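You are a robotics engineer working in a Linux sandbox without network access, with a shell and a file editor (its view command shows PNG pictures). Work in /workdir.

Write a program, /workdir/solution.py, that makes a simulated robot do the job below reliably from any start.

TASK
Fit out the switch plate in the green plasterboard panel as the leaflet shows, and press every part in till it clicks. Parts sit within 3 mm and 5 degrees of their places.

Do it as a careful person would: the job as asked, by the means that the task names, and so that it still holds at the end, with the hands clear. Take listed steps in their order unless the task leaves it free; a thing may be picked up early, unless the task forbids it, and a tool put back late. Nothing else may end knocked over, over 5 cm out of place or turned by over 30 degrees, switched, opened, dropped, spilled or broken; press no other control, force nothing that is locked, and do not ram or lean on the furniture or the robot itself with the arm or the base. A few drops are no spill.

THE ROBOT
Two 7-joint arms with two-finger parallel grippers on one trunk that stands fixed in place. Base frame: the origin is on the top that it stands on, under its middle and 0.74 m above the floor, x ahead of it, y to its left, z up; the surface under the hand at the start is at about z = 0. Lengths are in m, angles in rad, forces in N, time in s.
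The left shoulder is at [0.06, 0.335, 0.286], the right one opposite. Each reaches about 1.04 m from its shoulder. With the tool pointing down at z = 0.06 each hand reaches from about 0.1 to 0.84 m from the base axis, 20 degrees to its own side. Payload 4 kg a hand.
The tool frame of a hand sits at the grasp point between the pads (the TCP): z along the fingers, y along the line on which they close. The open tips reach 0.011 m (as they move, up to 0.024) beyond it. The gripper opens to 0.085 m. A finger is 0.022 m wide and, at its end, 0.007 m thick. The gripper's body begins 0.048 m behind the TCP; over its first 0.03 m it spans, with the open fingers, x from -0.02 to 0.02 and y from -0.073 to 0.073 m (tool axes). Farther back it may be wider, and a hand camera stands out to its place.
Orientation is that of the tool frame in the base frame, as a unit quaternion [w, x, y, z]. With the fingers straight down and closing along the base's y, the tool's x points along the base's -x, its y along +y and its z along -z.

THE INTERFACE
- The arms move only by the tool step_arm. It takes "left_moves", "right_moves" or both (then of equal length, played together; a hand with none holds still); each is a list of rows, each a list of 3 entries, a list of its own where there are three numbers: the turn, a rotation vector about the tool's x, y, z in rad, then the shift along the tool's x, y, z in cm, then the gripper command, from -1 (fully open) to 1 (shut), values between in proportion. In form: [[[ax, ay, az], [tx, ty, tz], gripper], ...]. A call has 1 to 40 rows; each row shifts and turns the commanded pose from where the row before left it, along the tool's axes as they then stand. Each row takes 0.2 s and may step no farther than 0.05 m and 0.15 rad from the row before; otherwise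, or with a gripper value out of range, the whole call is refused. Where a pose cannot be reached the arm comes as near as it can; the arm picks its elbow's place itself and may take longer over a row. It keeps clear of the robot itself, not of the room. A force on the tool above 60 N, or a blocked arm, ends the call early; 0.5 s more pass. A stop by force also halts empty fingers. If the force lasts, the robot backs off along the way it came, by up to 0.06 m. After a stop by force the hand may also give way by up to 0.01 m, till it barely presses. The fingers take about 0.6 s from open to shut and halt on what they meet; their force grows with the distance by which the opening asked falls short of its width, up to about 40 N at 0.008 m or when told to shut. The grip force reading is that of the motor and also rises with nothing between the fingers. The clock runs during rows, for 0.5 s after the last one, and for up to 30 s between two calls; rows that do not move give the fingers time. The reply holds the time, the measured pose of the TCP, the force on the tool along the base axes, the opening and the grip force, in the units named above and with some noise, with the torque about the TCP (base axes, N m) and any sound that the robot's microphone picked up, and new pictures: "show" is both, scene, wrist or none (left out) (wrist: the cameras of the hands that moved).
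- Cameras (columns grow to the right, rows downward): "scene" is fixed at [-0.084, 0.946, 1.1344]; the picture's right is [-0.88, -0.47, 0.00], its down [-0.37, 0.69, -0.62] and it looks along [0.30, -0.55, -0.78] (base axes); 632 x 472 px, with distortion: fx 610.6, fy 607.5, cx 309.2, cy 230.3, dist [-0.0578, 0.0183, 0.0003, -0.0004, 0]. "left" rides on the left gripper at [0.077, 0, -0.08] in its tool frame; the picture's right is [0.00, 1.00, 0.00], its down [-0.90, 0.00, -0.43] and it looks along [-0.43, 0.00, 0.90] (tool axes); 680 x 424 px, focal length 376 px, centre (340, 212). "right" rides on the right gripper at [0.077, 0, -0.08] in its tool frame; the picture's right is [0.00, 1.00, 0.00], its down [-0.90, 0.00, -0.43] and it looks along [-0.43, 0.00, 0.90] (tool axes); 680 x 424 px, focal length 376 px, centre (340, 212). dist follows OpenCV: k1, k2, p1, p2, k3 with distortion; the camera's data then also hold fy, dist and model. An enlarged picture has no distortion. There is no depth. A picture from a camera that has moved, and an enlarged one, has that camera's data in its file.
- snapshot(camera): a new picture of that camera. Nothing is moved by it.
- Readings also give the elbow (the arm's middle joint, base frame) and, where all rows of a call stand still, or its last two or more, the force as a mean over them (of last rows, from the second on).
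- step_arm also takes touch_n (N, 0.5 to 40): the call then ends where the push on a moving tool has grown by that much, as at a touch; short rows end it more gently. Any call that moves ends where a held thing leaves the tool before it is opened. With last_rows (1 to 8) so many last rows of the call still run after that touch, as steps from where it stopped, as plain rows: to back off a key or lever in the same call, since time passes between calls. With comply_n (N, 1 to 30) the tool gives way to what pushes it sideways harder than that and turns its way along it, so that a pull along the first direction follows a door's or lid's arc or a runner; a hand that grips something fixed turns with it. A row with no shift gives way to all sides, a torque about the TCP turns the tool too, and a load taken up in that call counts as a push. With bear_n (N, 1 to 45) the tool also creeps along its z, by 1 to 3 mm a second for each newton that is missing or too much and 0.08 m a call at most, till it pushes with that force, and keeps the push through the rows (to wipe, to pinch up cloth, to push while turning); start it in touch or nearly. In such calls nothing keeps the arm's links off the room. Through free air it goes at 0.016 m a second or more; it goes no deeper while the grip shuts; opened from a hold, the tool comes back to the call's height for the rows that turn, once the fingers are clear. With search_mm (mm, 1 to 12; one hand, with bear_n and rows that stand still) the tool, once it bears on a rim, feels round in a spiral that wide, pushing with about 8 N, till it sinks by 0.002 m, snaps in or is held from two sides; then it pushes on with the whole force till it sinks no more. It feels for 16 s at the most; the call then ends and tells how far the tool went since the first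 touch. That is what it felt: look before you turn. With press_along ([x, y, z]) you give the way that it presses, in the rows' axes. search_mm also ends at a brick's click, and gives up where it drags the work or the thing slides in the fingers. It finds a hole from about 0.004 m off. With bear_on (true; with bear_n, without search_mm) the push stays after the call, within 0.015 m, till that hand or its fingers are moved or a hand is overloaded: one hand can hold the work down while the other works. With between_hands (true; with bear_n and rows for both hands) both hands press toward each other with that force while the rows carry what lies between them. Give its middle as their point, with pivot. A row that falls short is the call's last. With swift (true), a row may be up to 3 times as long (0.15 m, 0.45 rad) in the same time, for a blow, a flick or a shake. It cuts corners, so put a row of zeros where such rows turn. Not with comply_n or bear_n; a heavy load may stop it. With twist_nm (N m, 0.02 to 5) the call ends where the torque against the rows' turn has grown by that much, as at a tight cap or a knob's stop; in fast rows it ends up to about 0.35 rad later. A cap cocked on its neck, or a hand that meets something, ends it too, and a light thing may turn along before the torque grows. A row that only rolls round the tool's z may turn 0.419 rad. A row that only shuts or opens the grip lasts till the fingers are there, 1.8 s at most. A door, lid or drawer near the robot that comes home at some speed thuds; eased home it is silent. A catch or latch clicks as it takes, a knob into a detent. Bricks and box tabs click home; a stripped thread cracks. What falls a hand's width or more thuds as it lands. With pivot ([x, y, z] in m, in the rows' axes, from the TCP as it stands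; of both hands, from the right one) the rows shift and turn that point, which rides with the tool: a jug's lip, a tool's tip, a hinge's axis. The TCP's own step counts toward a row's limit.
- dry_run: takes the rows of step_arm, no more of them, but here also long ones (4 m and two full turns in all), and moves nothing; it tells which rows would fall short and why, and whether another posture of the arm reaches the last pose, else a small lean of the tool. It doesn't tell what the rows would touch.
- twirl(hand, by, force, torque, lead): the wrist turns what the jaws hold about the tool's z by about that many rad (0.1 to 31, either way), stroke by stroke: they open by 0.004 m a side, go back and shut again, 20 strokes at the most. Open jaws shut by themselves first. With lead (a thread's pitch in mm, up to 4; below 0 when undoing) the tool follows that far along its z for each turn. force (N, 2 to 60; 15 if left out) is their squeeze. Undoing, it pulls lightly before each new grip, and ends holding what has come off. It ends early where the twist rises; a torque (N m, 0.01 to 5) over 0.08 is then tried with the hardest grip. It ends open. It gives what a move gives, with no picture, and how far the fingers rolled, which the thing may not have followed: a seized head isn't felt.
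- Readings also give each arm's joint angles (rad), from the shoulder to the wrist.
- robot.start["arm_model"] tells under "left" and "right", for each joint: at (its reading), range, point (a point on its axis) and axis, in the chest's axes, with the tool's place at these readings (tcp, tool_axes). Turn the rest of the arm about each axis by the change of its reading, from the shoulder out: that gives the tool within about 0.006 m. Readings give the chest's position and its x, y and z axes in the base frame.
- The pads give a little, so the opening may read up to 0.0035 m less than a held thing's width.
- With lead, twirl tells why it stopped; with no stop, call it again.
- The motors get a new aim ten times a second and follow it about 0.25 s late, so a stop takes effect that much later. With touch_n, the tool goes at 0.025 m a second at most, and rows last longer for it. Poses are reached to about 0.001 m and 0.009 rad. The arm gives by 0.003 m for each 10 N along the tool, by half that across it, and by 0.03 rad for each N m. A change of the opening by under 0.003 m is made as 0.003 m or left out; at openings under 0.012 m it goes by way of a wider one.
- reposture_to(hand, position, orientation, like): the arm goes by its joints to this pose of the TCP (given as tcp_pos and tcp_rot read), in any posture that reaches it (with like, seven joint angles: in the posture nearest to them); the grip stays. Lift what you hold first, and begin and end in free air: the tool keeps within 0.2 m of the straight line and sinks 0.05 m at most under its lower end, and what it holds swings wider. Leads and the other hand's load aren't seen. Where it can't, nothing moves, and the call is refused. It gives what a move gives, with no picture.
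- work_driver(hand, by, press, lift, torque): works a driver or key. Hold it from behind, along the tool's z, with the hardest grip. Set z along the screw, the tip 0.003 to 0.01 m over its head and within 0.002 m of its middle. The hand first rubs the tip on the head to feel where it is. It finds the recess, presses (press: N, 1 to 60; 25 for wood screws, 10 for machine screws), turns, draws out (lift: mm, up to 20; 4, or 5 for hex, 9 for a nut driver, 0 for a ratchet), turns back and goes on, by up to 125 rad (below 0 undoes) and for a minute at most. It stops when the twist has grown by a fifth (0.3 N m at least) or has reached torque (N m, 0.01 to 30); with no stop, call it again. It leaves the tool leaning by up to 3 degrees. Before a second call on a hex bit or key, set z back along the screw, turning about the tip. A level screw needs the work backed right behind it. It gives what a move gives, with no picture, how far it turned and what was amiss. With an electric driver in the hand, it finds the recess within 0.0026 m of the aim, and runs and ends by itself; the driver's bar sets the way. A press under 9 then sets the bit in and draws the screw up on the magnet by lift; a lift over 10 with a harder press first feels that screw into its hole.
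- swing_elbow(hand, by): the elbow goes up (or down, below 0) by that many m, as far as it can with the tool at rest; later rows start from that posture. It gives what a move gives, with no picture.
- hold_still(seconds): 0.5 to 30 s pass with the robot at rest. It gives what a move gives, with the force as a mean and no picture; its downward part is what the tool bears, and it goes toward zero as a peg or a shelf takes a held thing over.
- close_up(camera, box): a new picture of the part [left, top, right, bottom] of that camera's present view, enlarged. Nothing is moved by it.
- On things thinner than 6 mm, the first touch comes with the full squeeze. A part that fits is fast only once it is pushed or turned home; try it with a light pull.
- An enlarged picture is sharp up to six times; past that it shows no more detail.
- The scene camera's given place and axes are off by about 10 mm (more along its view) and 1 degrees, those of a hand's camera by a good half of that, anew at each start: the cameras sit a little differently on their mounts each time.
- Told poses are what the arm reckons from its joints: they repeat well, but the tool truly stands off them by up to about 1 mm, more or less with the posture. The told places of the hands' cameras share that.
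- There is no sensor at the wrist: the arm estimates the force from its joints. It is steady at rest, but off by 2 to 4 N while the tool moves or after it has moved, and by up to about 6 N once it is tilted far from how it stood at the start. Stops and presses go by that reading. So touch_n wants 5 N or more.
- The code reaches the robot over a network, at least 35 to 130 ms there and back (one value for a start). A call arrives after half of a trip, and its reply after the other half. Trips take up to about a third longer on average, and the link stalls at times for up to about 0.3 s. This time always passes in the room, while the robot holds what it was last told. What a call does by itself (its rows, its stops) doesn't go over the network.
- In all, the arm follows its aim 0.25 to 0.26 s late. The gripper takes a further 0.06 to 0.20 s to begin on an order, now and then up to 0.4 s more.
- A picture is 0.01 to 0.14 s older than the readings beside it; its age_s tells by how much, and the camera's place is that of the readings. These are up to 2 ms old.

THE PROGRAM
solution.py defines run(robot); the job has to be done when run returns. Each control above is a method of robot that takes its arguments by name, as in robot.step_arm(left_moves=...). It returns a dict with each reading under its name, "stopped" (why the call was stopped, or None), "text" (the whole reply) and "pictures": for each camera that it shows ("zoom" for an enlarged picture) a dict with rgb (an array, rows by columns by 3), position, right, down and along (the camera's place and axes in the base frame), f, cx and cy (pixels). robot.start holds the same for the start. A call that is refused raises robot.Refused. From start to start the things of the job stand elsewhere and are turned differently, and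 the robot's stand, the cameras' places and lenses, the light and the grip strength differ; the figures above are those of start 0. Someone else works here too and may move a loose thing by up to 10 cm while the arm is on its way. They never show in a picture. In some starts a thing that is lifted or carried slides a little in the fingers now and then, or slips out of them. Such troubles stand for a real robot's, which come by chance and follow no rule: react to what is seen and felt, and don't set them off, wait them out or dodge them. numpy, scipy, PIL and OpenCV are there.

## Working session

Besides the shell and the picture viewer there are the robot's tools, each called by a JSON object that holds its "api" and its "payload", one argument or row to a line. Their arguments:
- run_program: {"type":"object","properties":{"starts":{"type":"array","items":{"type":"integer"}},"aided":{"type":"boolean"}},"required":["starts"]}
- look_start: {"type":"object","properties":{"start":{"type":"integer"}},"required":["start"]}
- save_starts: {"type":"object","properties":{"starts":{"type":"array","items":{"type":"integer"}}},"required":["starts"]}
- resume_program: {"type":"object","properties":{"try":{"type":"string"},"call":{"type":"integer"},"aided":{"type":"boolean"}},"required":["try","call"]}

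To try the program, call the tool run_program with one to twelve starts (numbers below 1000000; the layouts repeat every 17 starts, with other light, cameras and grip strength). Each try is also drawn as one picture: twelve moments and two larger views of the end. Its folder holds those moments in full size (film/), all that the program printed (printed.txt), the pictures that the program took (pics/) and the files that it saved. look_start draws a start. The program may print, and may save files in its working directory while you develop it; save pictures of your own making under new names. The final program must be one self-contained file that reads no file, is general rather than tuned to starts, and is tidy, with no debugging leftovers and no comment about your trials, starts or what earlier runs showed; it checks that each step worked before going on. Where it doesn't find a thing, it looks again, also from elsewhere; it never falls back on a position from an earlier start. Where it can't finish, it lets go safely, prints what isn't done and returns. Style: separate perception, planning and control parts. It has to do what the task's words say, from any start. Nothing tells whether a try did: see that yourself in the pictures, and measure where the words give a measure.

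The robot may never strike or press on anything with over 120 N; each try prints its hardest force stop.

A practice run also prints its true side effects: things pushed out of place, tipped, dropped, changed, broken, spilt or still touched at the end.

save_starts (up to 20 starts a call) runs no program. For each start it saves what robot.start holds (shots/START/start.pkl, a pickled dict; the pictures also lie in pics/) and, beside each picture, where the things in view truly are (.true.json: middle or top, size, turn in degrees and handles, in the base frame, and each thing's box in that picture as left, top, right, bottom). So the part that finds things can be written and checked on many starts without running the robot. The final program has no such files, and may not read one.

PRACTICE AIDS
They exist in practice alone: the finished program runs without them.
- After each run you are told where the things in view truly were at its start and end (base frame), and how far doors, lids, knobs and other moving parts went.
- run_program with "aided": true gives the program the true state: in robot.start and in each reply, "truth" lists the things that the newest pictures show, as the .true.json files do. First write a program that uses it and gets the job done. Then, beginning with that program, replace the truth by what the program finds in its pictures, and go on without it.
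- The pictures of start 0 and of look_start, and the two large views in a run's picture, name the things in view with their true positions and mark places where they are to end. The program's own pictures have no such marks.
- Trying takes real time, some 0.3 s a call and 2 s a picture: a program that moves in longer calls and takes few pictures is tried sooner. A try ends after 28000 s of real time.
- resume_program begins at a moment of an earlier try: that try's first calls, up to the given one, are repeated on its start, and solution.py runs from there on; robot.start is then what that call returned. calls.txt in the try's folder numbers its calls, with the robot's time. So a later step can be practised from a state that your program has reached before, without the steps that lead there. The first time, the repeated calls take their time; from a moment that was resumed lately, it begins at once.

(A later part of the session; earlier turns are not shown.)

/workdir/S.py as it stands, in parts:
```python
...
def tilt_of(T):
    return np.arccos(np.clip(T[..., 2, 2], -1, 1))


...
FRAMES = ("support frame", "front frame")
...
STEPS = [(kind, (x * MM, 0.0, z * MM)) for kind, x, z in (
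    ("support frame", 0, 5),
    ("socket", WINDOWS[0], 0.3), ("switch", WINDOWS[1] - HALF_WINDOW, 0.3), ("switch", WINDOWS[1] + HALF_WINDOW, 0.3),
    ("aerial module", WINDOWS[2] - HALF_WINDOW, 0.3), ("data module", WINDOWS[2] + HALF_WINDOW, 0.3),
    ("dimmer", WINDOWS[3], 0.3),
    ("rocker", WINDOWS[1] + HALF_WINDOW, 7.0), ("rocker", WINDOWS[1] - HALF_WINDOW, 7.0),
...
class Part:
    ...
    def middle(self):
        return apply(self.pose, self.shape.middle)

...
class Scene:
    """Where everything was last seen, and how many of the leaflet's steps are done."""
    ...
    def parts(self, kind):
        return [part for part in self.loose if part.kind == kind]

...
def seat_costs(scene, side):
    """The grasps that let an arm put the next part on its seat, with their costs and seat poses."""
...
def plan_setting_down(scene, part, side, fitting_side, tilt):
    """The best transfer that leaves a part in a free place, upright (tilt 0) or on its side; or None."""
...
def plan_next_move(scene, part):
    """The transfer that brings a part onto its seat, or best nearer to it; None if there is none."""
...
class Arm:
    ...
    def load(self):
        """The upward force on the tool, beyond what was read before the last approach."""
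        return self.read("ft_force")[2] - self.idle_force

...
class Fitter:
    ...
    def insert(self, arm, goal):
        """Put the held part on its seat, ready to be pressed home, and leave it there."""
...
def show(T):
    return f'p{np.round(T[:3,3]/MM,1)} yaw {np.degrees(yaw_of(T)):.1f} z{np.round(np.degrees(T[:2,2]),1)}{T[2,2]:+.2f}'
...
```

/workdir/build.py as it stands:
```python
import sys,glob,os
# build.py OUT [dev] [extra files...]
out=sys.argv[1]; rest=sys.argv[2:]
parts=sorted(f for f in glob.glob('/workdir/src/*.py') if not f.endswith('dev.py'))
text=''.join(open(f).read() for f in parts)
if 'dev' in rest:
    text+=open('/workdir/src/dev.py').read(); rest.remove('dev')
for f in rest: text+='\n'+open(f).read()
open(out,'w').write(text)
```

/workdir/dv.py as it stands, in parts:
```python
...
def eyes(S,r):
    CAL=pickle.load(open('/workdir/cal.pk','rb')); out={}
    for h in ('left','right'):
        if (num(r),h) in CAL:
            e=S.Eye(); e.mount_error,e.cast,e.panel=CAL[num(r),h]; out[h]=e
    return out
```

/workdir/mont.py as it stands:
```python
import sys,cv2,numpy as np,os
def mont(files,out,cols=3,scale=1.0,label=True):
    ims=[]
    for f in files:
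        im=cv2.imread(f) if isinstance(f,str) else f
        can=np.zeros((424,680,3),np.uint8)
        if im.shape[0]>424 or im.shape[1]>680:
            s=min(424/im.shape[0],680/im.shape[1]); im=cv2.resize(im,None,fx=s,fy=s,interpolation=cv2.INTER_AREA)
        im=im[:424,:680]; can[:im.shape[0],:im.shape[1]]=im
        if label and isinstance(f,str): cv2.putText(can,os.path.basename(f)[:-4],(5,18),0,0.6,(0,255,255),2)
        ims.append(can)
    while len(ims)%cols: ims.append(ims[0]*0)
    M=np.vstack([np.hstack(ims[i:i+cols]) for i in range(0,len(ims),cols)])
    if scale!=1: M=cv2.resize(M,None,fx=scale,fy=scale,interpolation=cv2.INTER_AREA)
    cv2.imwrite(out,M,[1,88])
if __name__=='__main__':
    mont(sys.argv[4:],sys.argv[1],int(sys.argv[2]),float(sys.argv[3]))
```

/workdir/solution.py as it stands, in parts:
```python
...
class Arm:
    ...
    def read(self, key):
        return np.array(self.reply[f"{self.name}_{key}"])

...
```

```bash
cd /workdir && cat src/g_job.py; cat src/dev.py; cat resume.py
```

```text
# ======================================================================================
# Control: picking, placing and pressing
# ======================================================================================

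SEATING_FORCE, FIRM_FORCE, HARDEST_FORCE = 10, 30, 52
MOST_SETBACKS = 12      # in one step


class Fitter:
    """Takes the parts one by one to their seats."""

    def __init__(self, cell):
        self.cell, self.scene = cell, cell.scene
        self.transfer = None        # the pick and place under way
        self.vain_presses = 0       # presses of the next part that gave no click
        self.unclicked = []

    def clicked(self):
        """Whether the next part has snapped in and not popped out again."""
        return self.cell.sounds[-1:] == ["snap"]

    def measure(self, arm, part):
        """Measure a loose part anew with the camera of the arm that is to take it."""
        TAG[0] = "measure"
        scene, frame = self.scene, part.kind in FRAMES
        views = self.cell.look_round(arm, part.middle(), 0.30 if frame else 0.22, None if frame else 0.09)
        hiders = scene.things(part) + PANEL_BLOCKS.at(scene.panel)
        guesses = [part.pose @ turn("x", roll) for roll in ((0, -0.1, 0.1) if frame else (0,))]
        support, T = best_fit(part.shape, guesses, views, hiders=hiders)
        log("measured", part.kind, views[0].number, support, show(T), np.array(apart(T, part.pose)))
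        if support < 0.45:
            scene.loose.remove(part)
            raise Setback(f"the {part.kind} is no longer where it was")
        part.pose = T

    def measure_held(self, arm):
        """Find how the part lies between the fingers, where it may have slid or swung."""
        held = arm.held
        TAG[0] = "held"
        view = arm.picture(apply(arm.aim @ held.pose, held.shape.middle), 2.4 * held.shape.radius + 0.01, of_held=True)
        support, T = fit_held(held.shape, held.pose, held.grip_width, view)
        change = T @ inv(held.pose)
        log("held", view.number, support, "turn", np.round(np.degrees(rotvec(change[:3, :3])), 1), "shift", np.round((T - held.pose)[:3, 3] / MM, 2))
        if support > 0.35:
            held.pose = T
        return support > 0.35

    def measure_plate(self, arm, hiders=Boxes()):
        TAG[0] = "plate"
        view, plate, panel = arm.picture(), self.scene.plate(), self.scene.panel
        T = fit(plate, panel, [view], COARSE + FINE, (1e-4, 1e-4, 1.0, 0.05, 0.05, 0.001), hiders)
        support = edge_support(plate, T, [view], hiders)
        log("plate", view.number, support, np.round((inv(panel) @ T)[:3, 3] / MM, 2), np.degrees(wrap(yaw_of(T) - yaw_of(panel))))
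        if support < 0.45:
            raise Setback("the panel is no longer where it was")
        self.scene.panel = T

    def pick(self, arm, part, transfer):
        """Grip the part and lift it clear."""
        scene, grasp, source = self.scene, transfer.grasp, transfer.source
        tool = source @ grasp.poses
        arm.width = float(grasp.openings)
        arm.travel(tool @ shift(z=-0.04), scene.obstacles())
        TAG[0] = "hover"
        view, hiders = arm.picture(part.middle(), 2.6 * min(part.shape.radius, 0.06)), scene.things(part)
        seen = fit(part.shape, source, [view], FINE, (0.01, 0.01, 0.01, MM, MM, 0.3 * MM), hiders)
        support = edge_support(part.shape, seen, [view], hiders)
        log("hover", view.number, support, np.round((seen - source)[:3, 3] / MM, 1), "lean", round(np.degrees(lean_of(tool))), "w", grasp.widths, grasp.rooms)
        if support < 0.4:
            scene.loose.remove(part)
            raise Setback(f"the {part.kind} is no longer where it was")
        blocked = arm.follow(line_path(arm.aim, tool, 0.01), touch_n=9) and apart(arm.measured(), tool)[0] > 2 * MM
        if not blocked:
            arm.set_width(0.0)
        if blocked or abs(arm.opening() - grasp.widths + 0.5 * MM) > 2.5 * MM:
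            log("  failed grip", bool(blocked), arm.opening(), (inv(tool) @ arm.measured())[:3, 3] / MM)
            scene.failed_grips.append(tool)
            arm.let_go(float(grasp.openings))
            raise Setback(f"the fingers got no hold of the {part.kind}")
        scene.loose.remove(part)
        self.transfer, arm.held = transfer, Part(part.kind, inv(arm.measured()) @ source, arm.opening())
        arm.held.times_laid = part.times_laid
        arm.line(raised(arm.aim, 0.02), step=0.01)
        if not self.measure_held(arm):
            raise Setback(f"the {part.kind} lies badly in the fingers")

    def set_down(self, arm, goal):
        """Lower the held part till it touches at the goal, and leave it there."""
        held = arm.held
        arm.travel(raised(goal, 0.015) @ inv(held.pose), self.scene.obstacles())
        self.measure_held(arm)
        tool = goal @ inv(held.pose)
        arm.line(raised(tool, 0.006))
        arm.feel_along(raised(tool, -0.004 - PANEL_TOP * (goal[2, 3] > PANEL_TOP)), force=5)
        log("  set down", np.round((arm.measured() - tool)[:3, 3] / MM, 1))
        arm.let_go(float(self.transfer.grasp.openings))
        part = Part(held.kind, goal)
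        part.times_laid = held.times_laid + (tilt_of(goal) > 1)
        self.scene.loose.append(part)
        return part

    def line_up(self, arm, spin, aside):
        """Bring the held part close over its seat, measuring part and plate on the way down."""
        scene, held = self.scene, arm.held
        hover = hover_height(held.shape, scene.seat() @ spin, scene.obstacles())
        frame = held.kind in FRAMES
        arm.travel(raised(scene.seat() @ spin, 0.08 if frame else hover + 0.02) @ inv(held.pose), scene.obstacles())
        self.measure_plate(arm)
        arm.line(raised(scene.seat() @ spin, hover) @ inv(held.pose))
        if not self.measure_held(arm):
            raise Setback(f"the {held.kind} lies badly in the fingers")
        if not frame:
            self.measure_plate(arm)
        for _ in range(2):
            arm.line(raised(scene.seat() @ aside @ spin, hover) @ inv(held.pose))

    def insert(self, arm, goal):
        """Put the held part on its seat, ready to be pressed home, and leave it there."""
        scene, held = self.scene, arm.held
        spin, aside, limit = inv(scene.seat()) @ goal, scene.room_beside_seat(), rest_height(held.kind)

        def height():
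            return (inv(scene.seat()) @ arm.measured() @ held.pose)[2, 3]

        for _ in range(3):
            self.line_up(arm, spin, aside)
            tool, beside = (scene.seat() @ offset @ spin @ inv(held.pose) for offset in (np.eye(4), aside))
            arm.feel_along(raised(beside, 0.007), raised(tool, 0.007), raised(tool, -0.002))
            log("  touch", np.round((inv(scene.seat()) @ arm.measured() @ held.pose)[:3, 3] / MM, 2), arm.load())
            arm.push(SEATING_FORCE, tool[2, 3] - MM)
            log("  pushed", np.round((inv(scene.seat()) @ arm.measured() @ held.pose)[:3, 3] / MM, 2), arm.load())
            if height() > limit and not self.clicked():
                arm.feel_for_hole()
                log("  SEARCHED", np.round((inv(scene.seat()) @ arm.measured() @ held.pose)[:3, 3] / MM, 2), arm.load(), arm.reply["text"][:200])
            if height() < limit + 2.5 * MM or self.clicked():
                part = Part(held.kind, raised(scene.seat() @ spin, max(height(), 0)))
                scene.loose.append(part)
                arm.let_go(held.grip_width + 6 * MM)
                return part
            arm.ease()
            arm.line(raised(arm.aim, 0.02), step=0.01)
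            self.measure_held(arm)
        scene.failed_grips.append(self.transfer.source @ self.transfer.grasp.poses)
        raise Setback(f"the {held.kind} does not go into its seat")

    def press(self, part):
        """Press the part home with the fingertips, till it clicks."""
        scene, sounds = self.scene, self.cell.sounds
        side, contact = plan_press(scene, self.cell.active.side, self.cell.active.aim)
        arm = self.cell.use(side)
        arm.width = PRESS_OPENINGS.get(part.kind, 0.0)
        arm.travel(raised(scene.seat() @ contact, 0.035), scene.obstacles())
        self.measure_plate(arm, part.boxes())
        tool, heard = scene.seat() @ contact, len(sounds)
        arm.line(raised(tool, 0.03))
        arm.feel_along(raised(tool, 0.008), raised(tool, -0.004))
        proud = arm.measured()[2, 3] - tool[2, 3]
        in_place = -2.5 * MM < proud < rest_height(part.kind) + 4.5 * MM
        if in_place:
            arm.push(FIRM_FORCE if self.clicked() else HARDEST_FORCE, tool[2, 3] - 3 * MM, lambda: len(sounds) > heard and self.clicked())
        log("  press", arm.name, "from", round(proud / MM, 1), "to", round((arm.measured() - tool)[2, 3] / MM, 1), "load", round(arm.load()), sounds)
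        arm.ease()
        arm.line(raised(tool, 0.035), step=0.015)
        if not in_place:
            part.misplaced = True
            raise Setback(f"the {part.kind} does not lie right on its seat")

    def confirm(self, part):
        """See that the part sits in its place, and count its step as done."""
        scene, arm = self.scene, self.cell.active
        TAG[0] = "check"
        views, plate = self.cell.view_plate(arm), scene.plate()
        scene.panel = fit(plate, scene.panel, views, COARSE + FINE, ON_TABLE, part.boxes())
        seat, hiders = scene.seat(), plate.boxes.at(scene.panel)
        T = fit(part.shape, seat, views, COARSE[2:] + FINE, (0.03, 0.03, 0.05, 0.01, 0.01, 0.002), hiders)
        support = edge_support(part.shape, T, views, hiders)
        log("CHECK", part.kind, views[0].number, support, show(inv(seat) @ T))
        if support < 0.3 or apart(T, seat)[0] > 3 * MM:
            raise Setback(f"the {part.kind} is not seen in its place")
        if not self.clicked():
            self.unclicked.append(part.kind)
        scene.loose.remove(part)
        scene.steps_done += 1
        scene.failed_grips, self.vain_presses = [], 0
        self.cell.sounds.clear()
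        self.cell.record = (arm, scene.panel, views)

    def bring_to_seat(self, part):
        """Carry the part to its seat, regripping it on the table as often as that takes."""
        scene = self.scene
        for _ in range(6):
            on_panel = part.middle()[2] > PANEL_TOP - 0.015
            arm = self.cell.active if on_panel else self.cell.use(self.next_move(part).side)
            self.measure(arm, part)
            if scene.on_seat(part) and (self.clicked() or part.kind in NARROW_MODULES or not part.misplaced):
                return part
            transfer = self.next_move(part)
            arm = self.cell.use(transfer.side)
            log("plan", arm.name, "seats" if transfer.seats else "moves", transfer.cost, show(transfer.goal))
            self.pick(arm, part, transfer)
            if transfer.seats:
                return self.insert(arm, transfer.goal)
            part = self.set_down(arm, transfer.goal)
        raise Setback(f"the {part.kind} cannot be brought into a pose for fitting")

    def next_move(self, part):
        transfer = plan_next_move(self.scene, part)
        if transfer is None:
            self.scene.loose.remove(part)
            raise Setback(f"no way to take the {part.kind}")
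        return transfer

    def fit_next(self):
        """Do the next step of the leaflet."""
        scene = self.scene
        kind = scene.to_fit()[0]
        log("==== STEP", scene.steps_done, kind, self.cell.active.reply["time_s"])
        self.cell.search(kind)
        part = min(scene.parts(kind), key=lambda part: (part.middle()[2] < PANEL_TOP - 0.015, tilt_of(part.pose)))
        part = self.bring_to_seat(part)
        self.press(part)
        if not self.clicked():
            self.vain_presses += 1
            if self.vain_presses < 4:
                part.misplaced = self.vain_presses > 1
                scene.try_twin_seat()
                raise Setback(f"the {kind} did not click")
        self.confirm(part)

    def free_hands(self):
        """Put back what a hand still holds, and bring both hands up."""
        for arm in self.cell.arms.values():
            if arm.held:
                arm.rise(min(arm.aim[2, 3] + 0.02, 0.2))
                self.set_down(arm, self.transfer.source)
            arm.rise(0.15)

    def recover(self, setbacks):
        """Get ready for another attempt; the more setbacks there were, the more is looked at again."""
        self.free_hands()
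        if self.cell.surveys == 0 or setbacks % 3 == 0:
            self.cell.survey()
        else:
            self.cell.search_panel(self.cell.active)

    def withdraw(self):
        """Leave the work with both hands empty and clear of it."""
        with contextlib.suppress(Setback):
            self.free_hands()
        for arm in self.cell.arms.values():
            with contextlib.suppress(Setback):
                if arm.held:
                    arm.feel_along(raised(arm.aim, -arm.aim[2, 3]))
                    arm.let_go(arm.opening() + 0.01)
                arm.width = FULL_OPENING
                self.cell.park(arm)


def run(robot):
    fitter = Fitter(Workcell(robot))
    scene, setbacks = fitter.scene, 0
    while scene.to_fit() and setbacks < MOST_SETBACKS:
        try:
            if setbacks:
                fitter.recover(setbacks)
            fitter.fit_next()
            setbacks = 0
        except Setback as setback:
            setbacks += 1
            print(f"Setback: {setback}.")
            log("SETBACK", setback, fitter.cell.active.reply["time_s"], show(fitter.cell.active.aim))
    fitter.withdraw()
    if fitter.unclicked:
        print("In place, but no click was heard:", ", ".join(fitter.unclicked))
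    print("Not fitted: " + ", ".join(scene.to_fit()) if scene.to_fit() else "All parts are fitted.")


import pickle, time, os
_N = [0]
def log(*a):
    print(*[np.round(x, 4).tolist() if isinstance(x, np.ndarray) else round(float(x), 4) if isinstance(x, (float, np.floating)) else x for x in a], file=open('log.txt','a'))
def keep(view, picture, arm):
    _N[0] += 1
    d = {k: v for k, v in picture.items() if k != 'rgb'}
    d.update(aim=arm.aim, hand=arm.name, opening=arm.opening(), mount_error=arm.eye.mount_error, cast=arm.eye.cast, tag=TAG[0],
             reading={k: v for k, v in arm.reply.items() if k not in ('pictures', 'text', 'arm_model', 'truth')}, truth=TRUTH[0],
             png=cv2.imencode('.png', picture['rgb'][:, :, ::-1])[1].tobytes())
    view.number = _N[0]
    pickle.dump(d, open(f'p{_N[0]:03d}.pkl', 'wb'))
    return view
TAG = ['']
def show(T):
    return f'p{np.round(T[:3,3]/MM,1)} yaw {np.degrees(yaw_of(T)):.1f} z{np.round(np.degrees(T[:2,2]),1)}{T[2,2]:+.2f}'
_es = edge_support
def edge_support(shape, T, views, hiders=Boxes(), **k):
    for v in views:
        if hasattr(v, 'number') and not v.outline_only:
            im = np.clip(v.image[:, :, ::-1], 0, 255).astype(np.uint8).copy(); m = Matches(shape, T, v, 0.5, hiders)
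            if m.count:
                for u, w in zip(m.pixels, m.weight): cv2.circle(im, tuple(int(x) for x in u * 16), 16, (0, 255, 0) if w > 0.3 else (255, 0, 255), -1, cv2.LINE_AA, 4)
            cv2.imwrite(f'o{v.number:03d}.jpg', im)
    return _es(shape, T, views, hiders, **k)
CALLS = [0]; TRUTH = [None]
RESUME = None
class _Counted:
    def __init__(self, robot): self._r = robot; self.start = robot.start; self.Refused = robot.Refused
    def __getattr__(self, name):
        f = getattr(self._r, name)
        def g(**k):
            CALLS[0] += 1
            r = f(**k); TRUTH[0] = r.get('truth') or TRUTH[0]
            if r.get('stopped') and 'changed by' not in r['stopped'] or r.get('heard'): log('    call', CALLS[0], name, r.get('time_s'), (r.get('stopped') or '')[:70], r.get('heard') or '')
            return r
        return g
def _state(cell):
    s = cell.scene
    return dict(call=CALLS[0], eyes={k: (a.eye.mount_error, a.eye.cast, a.calibrated, a.width) for k, a in cell.arms.items()}, panel=s.panel, leaflet=s.leaflet, boards=s.boards,
                loose=[(p.kind, p.pose, p.times_laid) for p in s.loose], unknown=s.unknown, steps=s.steps_done, order=s.steps, active=cell.active.side)
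_fn = Fitter.fit_next
def _fit_next(self, *a, **k):
    global RESUME
    cell, s = self.cell, self.scene
    if RESUME is not None:
        st, RESUME = pickle.loads(RESUME), None
        CALLS[0] = st['call']
        for j, arm in cell.arms.items(): arm.eye.mount_error, arm.eye.cast, arm.calibrated, arm.width = st['eyes'][j]
        s.panel, s.leaflet, s.boards, s.unknown, s.steps_done = st['panel'], st['leaflet'], st['boards'], st['unknown'], st['steps']
        s.steps = st.get('order', s.steps); s.loose = [Part(kind, T) for kind, T, _ in st['loose']]; cell.surveys = 1
        arm = cell.use(st.get('active', 1)); cell.record = (arm, s.panel, cell.view_plate(arm))
    elif cell.surveys:
        pickle.dump(_state(cell), open(f'state{s.steps_done:02d}_{CALLS[0]:04d}.pk', 'wb'))
    return _fn(self, *a, **k)
Fitter.fit_next = _fit_next
_run = run
def run(robot):
    t = time.process_time()
    try: _run(_Counted(robot))
    except Exception:
        import traceback; log(traceback.format_exc()); raise
    log('cpu', time.process_time() - t, 'calls', CALLS[0], 'pictures', _N[0])
import sys,glob,pickle,os
# resume.py RUNDIR STEP [k] [extra]: builds solution.py with the saved state
f=sorted(glob.glob(f'/workdir/runs/{sys.argv[1]}/state{int(sys.argv[2]):02d}_*.pk'))[int(sys.argv[3]) if len(sys.argv)>3 else 0]
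raw=open(f,'rb').read(); open('/tmp/resume_state.py','w').write(f'RESUME = {raw!r}\n')
os.system('python3 build.py solution.py dev /tmp/resume_state.py '+' '.join(sys.argv[4:])); print(f, 'call', pickle.loads(raw)['call'])
```

```bash
cd /workdir && cat /tmp/t10.py; echo ------; cat dv.py; echo -----; cat pv.py; echo ----; ls /tmp/*.py; ls runs | head -80; which pyflakes; python3 -m pyflakes --version
```

```text
import sys; sys.path.insert(0,'/workdir')
import S; from S import *; from dv import *
from multiprocessing import Pool
A=pickle.load(open('/workdir/big.pk','rb')); R=pickle.load(open('/workdir/parts.pk','rb'))
def one(n):
    r=[g for g in GATHER if num(g)==n][0]; sc=Scene(); W=A[n]; sc.panel=eyes(S,r)['left'].panel; sc.leaflet=W['leaflet']; sc.boards=[W['board',h] for h in ('left','right')]
    sc.loose=[Part(k,W[k]) for k in FRAMES]+[Part(o['found'][0][1],o['found'][0][2]) for o in R if o['n']==n]
    out=[]; t=time.time()
    for k,(kind,_) in enumerate(STEPS):
        sc.steps_done=k; ps=[p for p in sc.loose if p.kind==kind]
        if not ps: continue
        p=ps[0]; side=1 if p.middle()[1]>0 else -1; txt=kind[:4]+kind[-1]
        for it in range(4):
            f,seats=plan_next_move(sc,p)
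            if f is None: txt+=':NONE'; break
            txt+=':'+('O' if f.side*p.middle()[1]<0 else '')
            if seats: txt+=f'{f.cost:.1f}'+(f'L{np.degrees(lean_of(f.grasp.poses)):.0f}' if lean_of(f.grasp.poses)>.01 else ''); break
            txt+=f"{'m' if tilt_of(f.goal)<.1 else 's'}{f.cost:.1f}({np.degrees(lean_of(f.source@f.grasp.poses)):.0f},{np.degrees(lean_of(f.goal@f.grasp.poses)):.0f})"; p.pose=f.goal
        if n==17 and f: print(kind,'w',f.grasp.widths,f.grasp.rooms,'tip',np.round(apply(f.grasp.poses,[0,0,tip_reach(f.grasp.widths)])/MM,1),'n',len(grasps_on(kind).costs))
        sc.loose.remove(p); out+=[txt] if ':' in txt[6:] or 'O' in txt or 'L' in txt or f.cost>3.3 else []
    return f'{n} t{time.time()-t:.0f} '+' '.join(out)
if __name__=='__main__':
    for o in Pool(2).imap(one,sorted(A)): print(o)
------
import pickle,glob,cv2,numpy as np,os
from mont import mont
def loadp(f):
    d=pickle.load(open(f,'rb')); d['rgb']=cv2.imdecode(np.frombuffer(d.pop('png'),np.uint8),1)[:,:,::-1].copy(); d['file']=f; return d
def pics(run,tag=None,hand=None):
    out=[]
    for f in sorted(glob.glob(run+'/p*.pkl')):
        d=pickle.load(open(f,'rb'))
        if (tag is None or d['tag']==tag) and (hand is None or d['hand']==hand): out.append(loadp(f))
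    return out
def bgr(d,label=None):
    im=d['rgb'][:,:,::-1].copy()
    if label: cv2.putText(im,str(label),(5,22),0,0.8,(0,255,255),2)
    return im
GATHER=sorted(glob.glob('/workdir/runs/01[23]_start*'),key=lambda r:int(r.split('start')[1]))
def num(r): return int(r.split('start')[1].strip('/'))
def truth(r): return pickle.load(open(r+'/truth.pk','rb'))
def draw(S,shape,T,view,im=None,col=(0,255,0),hiders=None,r=1.0):
    im=np.clip(view.image[:,:,::-1],0,255).astype(np.uint8).copy() if im is None else im
    m=S.Matches(shape,T,view,0.5,hiders or S.Boxes())
    if m.count:
        for u,w in zip(m.pixels,m.weight): cv2.circle(im,(int(round(u[0]*16)),int(round(u[1]*16))),int(14*r),col if w>0.3 else (255,0,255),-1,cv2.LINE_AA,4)
    return im
np.set_printoptions(suppress=True,linewidth=200)
def eyes(S,r):
    CAL=pickle.load(open('/workdir/cal.pk','rb')); out={}
    for h in ('left','right'):
        if (num(r),h) in CAL:
            e=S.Eye(); e.mount_error,e.cast,e.panel=CAL[num(r),h]; out[h]=e
    return out
-----
import sys,os,glob; from dv import *
# pv.py cols scale run:n,n,... ; overlay if there is one, r-prefix for raw
ims=[]
for a in sys.argv[3:]:
    run,ns=a.split(':'); run=sorted(glob.glob(f'/workdir/runs/*start{run}'))[-1] if not os.path.isdir(run) else run
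    for n in ns.split(','):
        raw=n.startswith('r'); n=int(n.lstrip('r')); f=f'{run}/o{n:03d}.jpg'; d=loadp(f'{run}/p{n:03d}.pkl')
        im=cv2.imread(f) if os.path.exists(f) and not raw else bgr(d)
        cv2.putText(im,f"{run.split('start')[1]}:{n} {d['tag']}",(5,22),0,0.7,(0,255,255),2); ims.append(im)
mont(ims,'/workdir/v/a.jpg',int(sys.argv[1]),float(sys.argv[2]))
----
/tmp/exp1.py
/tmp/gather.py
/tmp/k.py
/tmp/resume_state.py
/tmp/stubview.py
/tmp/t1.py
/tmp/t10.py
/tmp/t11.py
/tmp/t2.py
/tmp/t3.py
/tmp/t4.py
/tmp/t5.py
/tmp/t6.py
/tmp/t7.py
/tmp/t8.py
/tmp/t9.py
/tmp/tab.py
002_start1
003_start3
004_start3
005_start3
006_start3
007_start3
008_start3
009_start3
010_start3
011_start0
011_start1
011_start2
012_start17
012_start18
012_start19
012_start20
012_start21
012_start22
012_start23
012_start24
012_start25
012_start26
012_start27
012_start28
013_start29
013_start30
013_start31
013_start32
013_start33
014_start17
014_start18
014_start19
014_start21
014_start27
014_start33
015_start34
015_start35
015_start36
015_start38
015_start39
015_start41
016_start34
017_start36
018_start36which: no pyflakes in (/usr/local/sbin:/usr/local/bin:/usr/sbin:/usr/bin:/sbin:/bin)
python3.13: No module named pyflakes
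```

```bash
cd /workdir && export OMP_NUM_THREADS=1 OPENBLAS_NUM_THREADS=1 && python3 build.py S.py dev && sed -i 's/f,seats=plan_next_move(sc,p)/f=plan_next_move(sc,p); seats=f and f.seats/' /tmp/t10.py && time python3 /tmp/t10.py 2>&1 | tail -40; cat /tmp/stubview.py | head -50
```

```text
17 t19 sockt:2.2L10 swith:m2.3(23,50):2.5 swith:m2.3(36,50):2.8 aerie:m2.3(10,60):2.5 datae:s1.4(8,10):m2.5(50,40):2.8 rockr:O1.2 rockr:O1.7
18 t27 sockt:O0.9 swith:s1.8(12,10):m2.9(40,50):2.5 swith:s2.3(22,20):m2.8(50,40):2.9 aerie:s1.8(12,0):m2.9(30,60):2.4 datae:s1.9(13,10):m2.8(40,50):2.8 dimmr:O2.5 rockr:O1.9 rockr:O1.7 squar:m1.5(10,10):1.3
19 t21 swith:s2.5(12,10):m2.8(40,50):2.5 swith:m2.5(36,50):2.8 aerie:m4.1(67,20):2.5 datae:Om4.1(32,50):2.9 rockr:O1.8
20 t24 swith:s1.9(13,10):m2.8(40,50):2.5 swith:m3.0(38,50):2.8 aerie:m2.6(36,50):2.5 datae:s3.4(19,40):s1.1(0,0):s1.1(0,0):s1.1(0,0) rockr:O5.3L20 squar:m1.8(1,0):O1.3 dimmr:2.9L10
21 t20 sockt:1.9L10 swith:Om5.9(37,50):2.5 swith:m4.0(37,50):2.8 aerie:m2.7(47,40):2.5 datae:s2.5(7,10):m2.6(30,60):2.9 dimmr:3.3 rockr:O1.7
22 t21 sockt:2.1L10 swith:s1.7(7,10):m2.5(30,60):2.5 swith:s1.8(8,10):m2.6(50,40):2.8 aerie:m2.2(36,50):2.5 datae:m2.3(36,50):2.8 dimmr:3.4 rockr:O4.6L20 rockr:O2.5 rounr:m3.6(10,10):1.2
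23 t23 suppe:2.5L10 sockt:2.2L10 swith:s1.9(6,10):m2.5(50,40):2.5 swith:s2.6(14,10):m3.0(30,60):2.8 aerie:m3.1(27,60):2.5 datae:s1.5(3,0):m2.7(30,60):2.8 dimmr:m2.6(37,50):2.5 rockr:O1.4 rockr:O1.8 frone:1.7L10
24 t6 sockt:m2.4(26,40):1.8 swith:m3.0(27,60):2.6 swith:m3.2(26,60):2.8 aerie:m2.9(50,40):2.5 datae:m3.0(28,60):2.8 frone:2.2L10
26 t22 swith:s3.3(20,40):m2.6(50,40):2.5 swith:s1.4(1,0):m2.9(30,60):2.8 aerie:s1.7(13,10):m2.7(30,60):2.5 datae:s1.7(4,0):m2.5(30,60):2.8
27 t21 swith:s1.7(6,10):m2.6(50,40):2.7 aerie:s1.2(4,0):m2.8(40,50):2.5 datae:m2.3(37,50):2.8 dimmr:m1.8(22,30):2.5 rockr:O1.2 rockr:O1.6 rounr:O1.2 squar:m1.5(1,0):1.2 dimmr:2.7L10
28 t20 swith:s1.4(3,0):m2.4(40,50):2.5 swith:s2.0(11,10):m2.8(30,60):2.8 aerie:s2.0(10,10):m2.5(50,40):2.5 datae:m2.4(36,50):2.8 rockr:O1.8
29 t21 swith:s1.7(3,0):m2.8(40,50):2.5 swith:s1.5(3,0):m2.8(40,50):2.9 aerie:s1.2(3,0):m2.6(30,60):2.4 datae:s1.5(11,10):m2.3(40,50):2.9 dimmr:m0.9(20,20):2.4 rockr:O1.3 rockr:O1.6
30 t26 swith:m2.2(25,40):2.4 swith:m2.7(37,50):2.8 aerie:m2.2(36,50):2.5 datae:s2.0(6,10):m2.7(50,40):2.8 dimmr:O2.5 rockr:m2.1(10,10):1.4 rockr:O2.9 dustr:s3.7(9,60):m2.9(40,50):1.2
31 t20 swith:m3.6(33,60):2.5 swith:s2.2(18,0):m2.4(40,50):2.9 aerie:m2.2(26,40):2.4 datae:s1.2(3,0):m2.6(30,60):2.9 dimmr:3.4 rockr:O3.7 dimmr:O1.2
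32 t23 swith:m2.7(27,60):2.5 swith:s1.4(6,10):m3.3(50,40):2.8 aerie:s1.5(14,0):m2.6(30,60):2.5 datae:m2.6(36,50):2.8 rockr:O1.3 rockr:3.9L10 rounr:m1.7(1,0):1.6 squar:3.7L10 frone:2.1L10
33 t19 sockt:O1.1 swith:m3.0(27,60):2.6 swith:m3.4(56,30):2.9 aerie:m2.5(36,50):2.5 datae:m4.1(48,50):2.8 dimmr:3.5 rockr:O2.2 squar:O1.6
PICTURE_SIZE, FOCAL_LENGTH = (680, 424), 375.7
class View:
    def __init__(s,*a): pass
real	2m47.043s
user	5m8.211s
sys	0m20.791s
```

```bash
cd /workdir && export OMP_NUM_THREADS=1 OPENBLAS_NUM_THREADS=1 && cat > /tmp/t12.py <<'E'
import sys; sys.path.insert(0,'/workdir')
import S; from S import *; from dv import *
A=pickle.load(open('/workdir/big.pk','rb')); R=pickle.load(open('/workdir/parts.pk','rb'))
n=int(sys.argv[1]); step=int(sys.argv[2])
r=[g for g in GATHER if num(g)==n][0]; sc=Scene(); W=A[n]; sc.panel=eyes(S,r)['left'].panel; sc.leaflet=W['leaflet']; sc.boards=[W['board',h] for h in ('left','right')]
sc.loose=[Part(k,W[k]) for k in FRAMES]+[Part(o['found'][0][1],o['found'][0][2]) for o in R if o['n']==n]
print('panel',show(sc.panel)); print([show(b) for b in sc.boards])
for k in range(step): sc.loose.remove(sc.parts(STEPS[k][0])[0])
for p in sc.loose: print(p.kind,show(p.pose))
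sc.steps_done=step; p=sc.parts(STEPS[step][0])[0]
for side in (1,-1):
    g,c,_=seat_costs(sc,side); print(side,len(c),np.min(c+g.costs,initial=np.inf))
for it in range(4):
    for side in (1,-1):
        for tilt in (0,np.pi/2,-np.pi/2):
            f=plan_setting_down(sc,p,side,-1 if p.middle()[1]<0 else 1,tilt); print('  ',side,tilt,f and (f.cost,show(f.goal)))
    f=plan_next_move(sc,p); print(f.side,f.cost,f.seats,show(f.goal)); p.pose=f.goal; p.times_laid+=tilt_of(f.goal)>1
    if f.seats: break
E
python3 /tmp/t12.py 20 5
```

```text
panel p[385.5 -55.   60. ] yaw -92.6 z[0. 0.]+1.00
['p[420.6 264.8   9. ] yaw 0.2 z[-0.  0.]+1.00', 'p[ 418.8 -365.4    9. ] yaw -0.0 z[ 0. -0.]+1.00']
front frame p[ 515.  -466.8   20.6] yaw 4.4 z[ 1.8 -6.6]+0.99
rocker p[ 315.2 -437.     9.3] yaw -68.6 z[ 0.8 -0.1]+1.00
rocker p[ 236.  -348.8    4.6] yaw 128.4 z[-14.4  18.5]+0.91
data module p[542.4 122.   12.6] yaw 108.6 z[ 16.3 -51. ]-0.35
dimmer p[552.4 265.5  33.3] yaw -70.3 z[0.1 0.4]+1.00
round-hole cover p[ 384.4 -285.     8.5] yaw 89.9 z[-0.6 -1.3]+1.00
square-hole cover p[ 445.4 -337.     8.7] yaw 82.5 z[0.  0.5]+1.00
dimmer cover p[ 309.4 -347.2    8.7] yaw 110.6 z[-0.7 -0.3]+1.00
knob p[ 485.3 -276.     7.2] yaw -48.0 z[-0.1  0.1]+1.00
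dust stopper p[ 504.5 -346.8    9.2] yaw -147.0 z[0.  0.1]+1.00
1 112 2.6773587314647678
-1 112 2.6999457615521996
   1 0 None
   1 1.5707963267948966 (np.float64(3.4406217647870045), 'p[536.2 425.7  11. ] yaw -75.0 z[ 14.8 -55.3]+0.00')
   1 -1.5707963267948966 (np.float64(3.4406217647870196), 'p[536.2 425.7  11. ] yaw 105.0 z[ 14.8 -55.3]+0.00')
   -1 0 None
   -1 1.5707963267948966 (np.float64(4.205758657332736), 'p[457.7 193.9  20. ] yaw 120.0 z[-28.6  49.6]+0.00')
   -1 -1.5707963267948966 (np.float64(4.205758657332736), 'p[457.7 193.9  20. ] yaw -60.0 z[-28.6  49.6]+0.00')
1 3.4406217647870045 False p[536.2 425.7  11. ] yaw -75.0 z[ 14.8 -55.3]+0.00
   1 0 (np.float64(3.6671282323759855), 'p[520. 355.  34.] yaw 90.0 z[0. 0.]+1.00')
   1 1.5707963267948966 (np.float64(1.0924476716552374), 'p[536.2 425.7  11. ] yaw -75.0 z[ 14.8 -55.3]+0.00')
   1 -1.5707963267948966 (np.float64(1.0924476716552376), 'p[536.2 425.7  11. ] yaw 105.0 z[ 14.8 -55.3]+0.00')
   -1 0 None
   -1 1.5707963267948966 None
   -1 -1.5707963267948966 None
1 3.6671282323759855 False p[520. 355.  34.] yaw 90.0 z[0. 0.]+1.00
   1 0 (np.float64(0.1811622047928529), 'p[520. 430.  25.] yaw -75.0 z[0. 0.]+1.00')
   1 1.5707963267948966 (np.float64(3.200923712230139), 'p[518.8 434.3  11. ] yaw 105.0 z[-14.8  55.3]+0.00')
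   1 -1.5707963267948966 (np.float64(3.200923712230142), 'p[518.8 434.3  11. ] yaw -75.0 z[-14.8  55.3]+0.00')
   -1 0 (np.float64(1.953846261516758), 'p[460. 190.  34.] yaw 120.0 z[0. 0.]+1.00')
   -1 1.5707963267948966 (np.float64(6.161817183258698), 'p[386.2 260.7  20. ] yaw -75.0 z[ 14.8 -55.3]+0.00')
   -1 -1.5707963267948966 (np.float64(6.161817183258699), 'p[386.2 260.7  20. ] yaw 105.0 z[ 14.8 -55.3]+0.00')
1 2.8294425245720625 True p[ 383.3 -101.8   60.3] yaw 87.4 z[0. 0.]+1.00
```

```bash
cd /workdir && cat > lint.py <<'E'
import ast,sys,builtins,collections,symtable
src=open(sys.argv[1]).read(); tree=ast.parse(src)
top=symtable.symtable(src,'f','exec'); glob={s.get_name() for s in top.get_symbols() if s.is_assigned() or s.is_imported() or s.is_namespace()}
used=collections.Counter()
def walk(t):
    for s in t.get_symbols():
        if s.is_referenced() and (s.is_global() or t is top):
            used[s.get_name()]+=1
            if s.get_name() not in glob and not hasattr(builtins,s.get_name()): print('undefined',s.get_name(),'in',t.get_name())
        if t is not top and t.get_type()=='function' and s.is_local() and not s.is_referenced() and s.get_name() not in('_','self','cls') and not any(s.get_name() in [x.get_name() for x in c.get_symbols()] for c in t.get_children()): print('unused local',s.get_name(),'in',t.get_name())
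    for c in t.get_children(): walk(c)
walk(top)
print('unused globals',[g for g in glob if not used[g]])
attrs_load={n.attr for n in ast.walk(tree) if isinstance(n,ast.Attribute) and isinstance(n.ctx,ast.Load)}
attrs_store={n.attr for n in ast.walk(tree) if isinstance(n,ast.Attribute) and isinstance(n.ctx,ast.Store)}
meths={f.name for c in ast.walk(tree) if isinstance(c,ast.ClassDef) for f in c.body if isinstance(f,ast.FunctionDef)}
print('unused methods/attrs',[m for m in meths|attrs_store if m not in attrs_load and not m.startswith('__')])
own={n.attr for n in ast.walk(tree) if isinstance(n,ast.Attribute) and isinstance(n.value,ast.Name) and n.value.id in('self','arm','scene','cell','part','held','view','shape','transfer','grasp','grasps','matches','fitter')}
print('unknown attrs',[a for a in own if a not in meths|attrs_store])
print('long lines',sum(len(l)>140 for l in src.split('\n')))
E
python3 build.py solution.py dev && python3 lint.py solution.py
```

```text
unused local .0 in genexpr
unused local .0 in genexpr
unused local .0 in genexpr
unused local shape in edge_support
unused local T in edge_support
unused local hiders in edge_support
unused local width in edge_support
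unused local tag in edge_support
unused local slack in best_fit
unused local .0 in genexpr
unused local .0 in genexpr
unused local .0 in genexpr
unused local T in solids_at
unused local rough in find_frame
unused local .0 in genexpr
unused local height in find_spots
unused local longest in find_spots
unused local middles in find_spots
unused local chart in changed_spots
unused local near in changed_spots
unused local .0 in genexpr
unused local .0 in genexpr
unused local .0 in genexpr
unused local height in plan_path
unused local laps in plan_path
unused local x in room_beside_seat
unused local z in room_beside_seat
unused local kind in parts
unused local .0 in genexpr
unused local .0 in genexpr
unused local .0 in genexpr
unused local .0 in genexpr
unused local .0 in genexpr
unused local .0 in genexpr
unused local .0 in genexpr
unused local .0 in genexpr
unused local .0 in genexpr
unused local active_side in plan_press
unused local active_pose in plan_press
unused local grip in _rows
unused local aside in survey
unused local hiders in find_parts
unused local colours in find_parts
unused local colours in identify_spot
unused local known in identify_spot
unused local shape in search_plate
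unused local .0 in genexpr
unused local .0 in genexpr
unused globals ['os', 'LEVEL', 'levelled']
unused methods/attrs ['on_level', 'outline']
unknown attrs []
long lines 15
```

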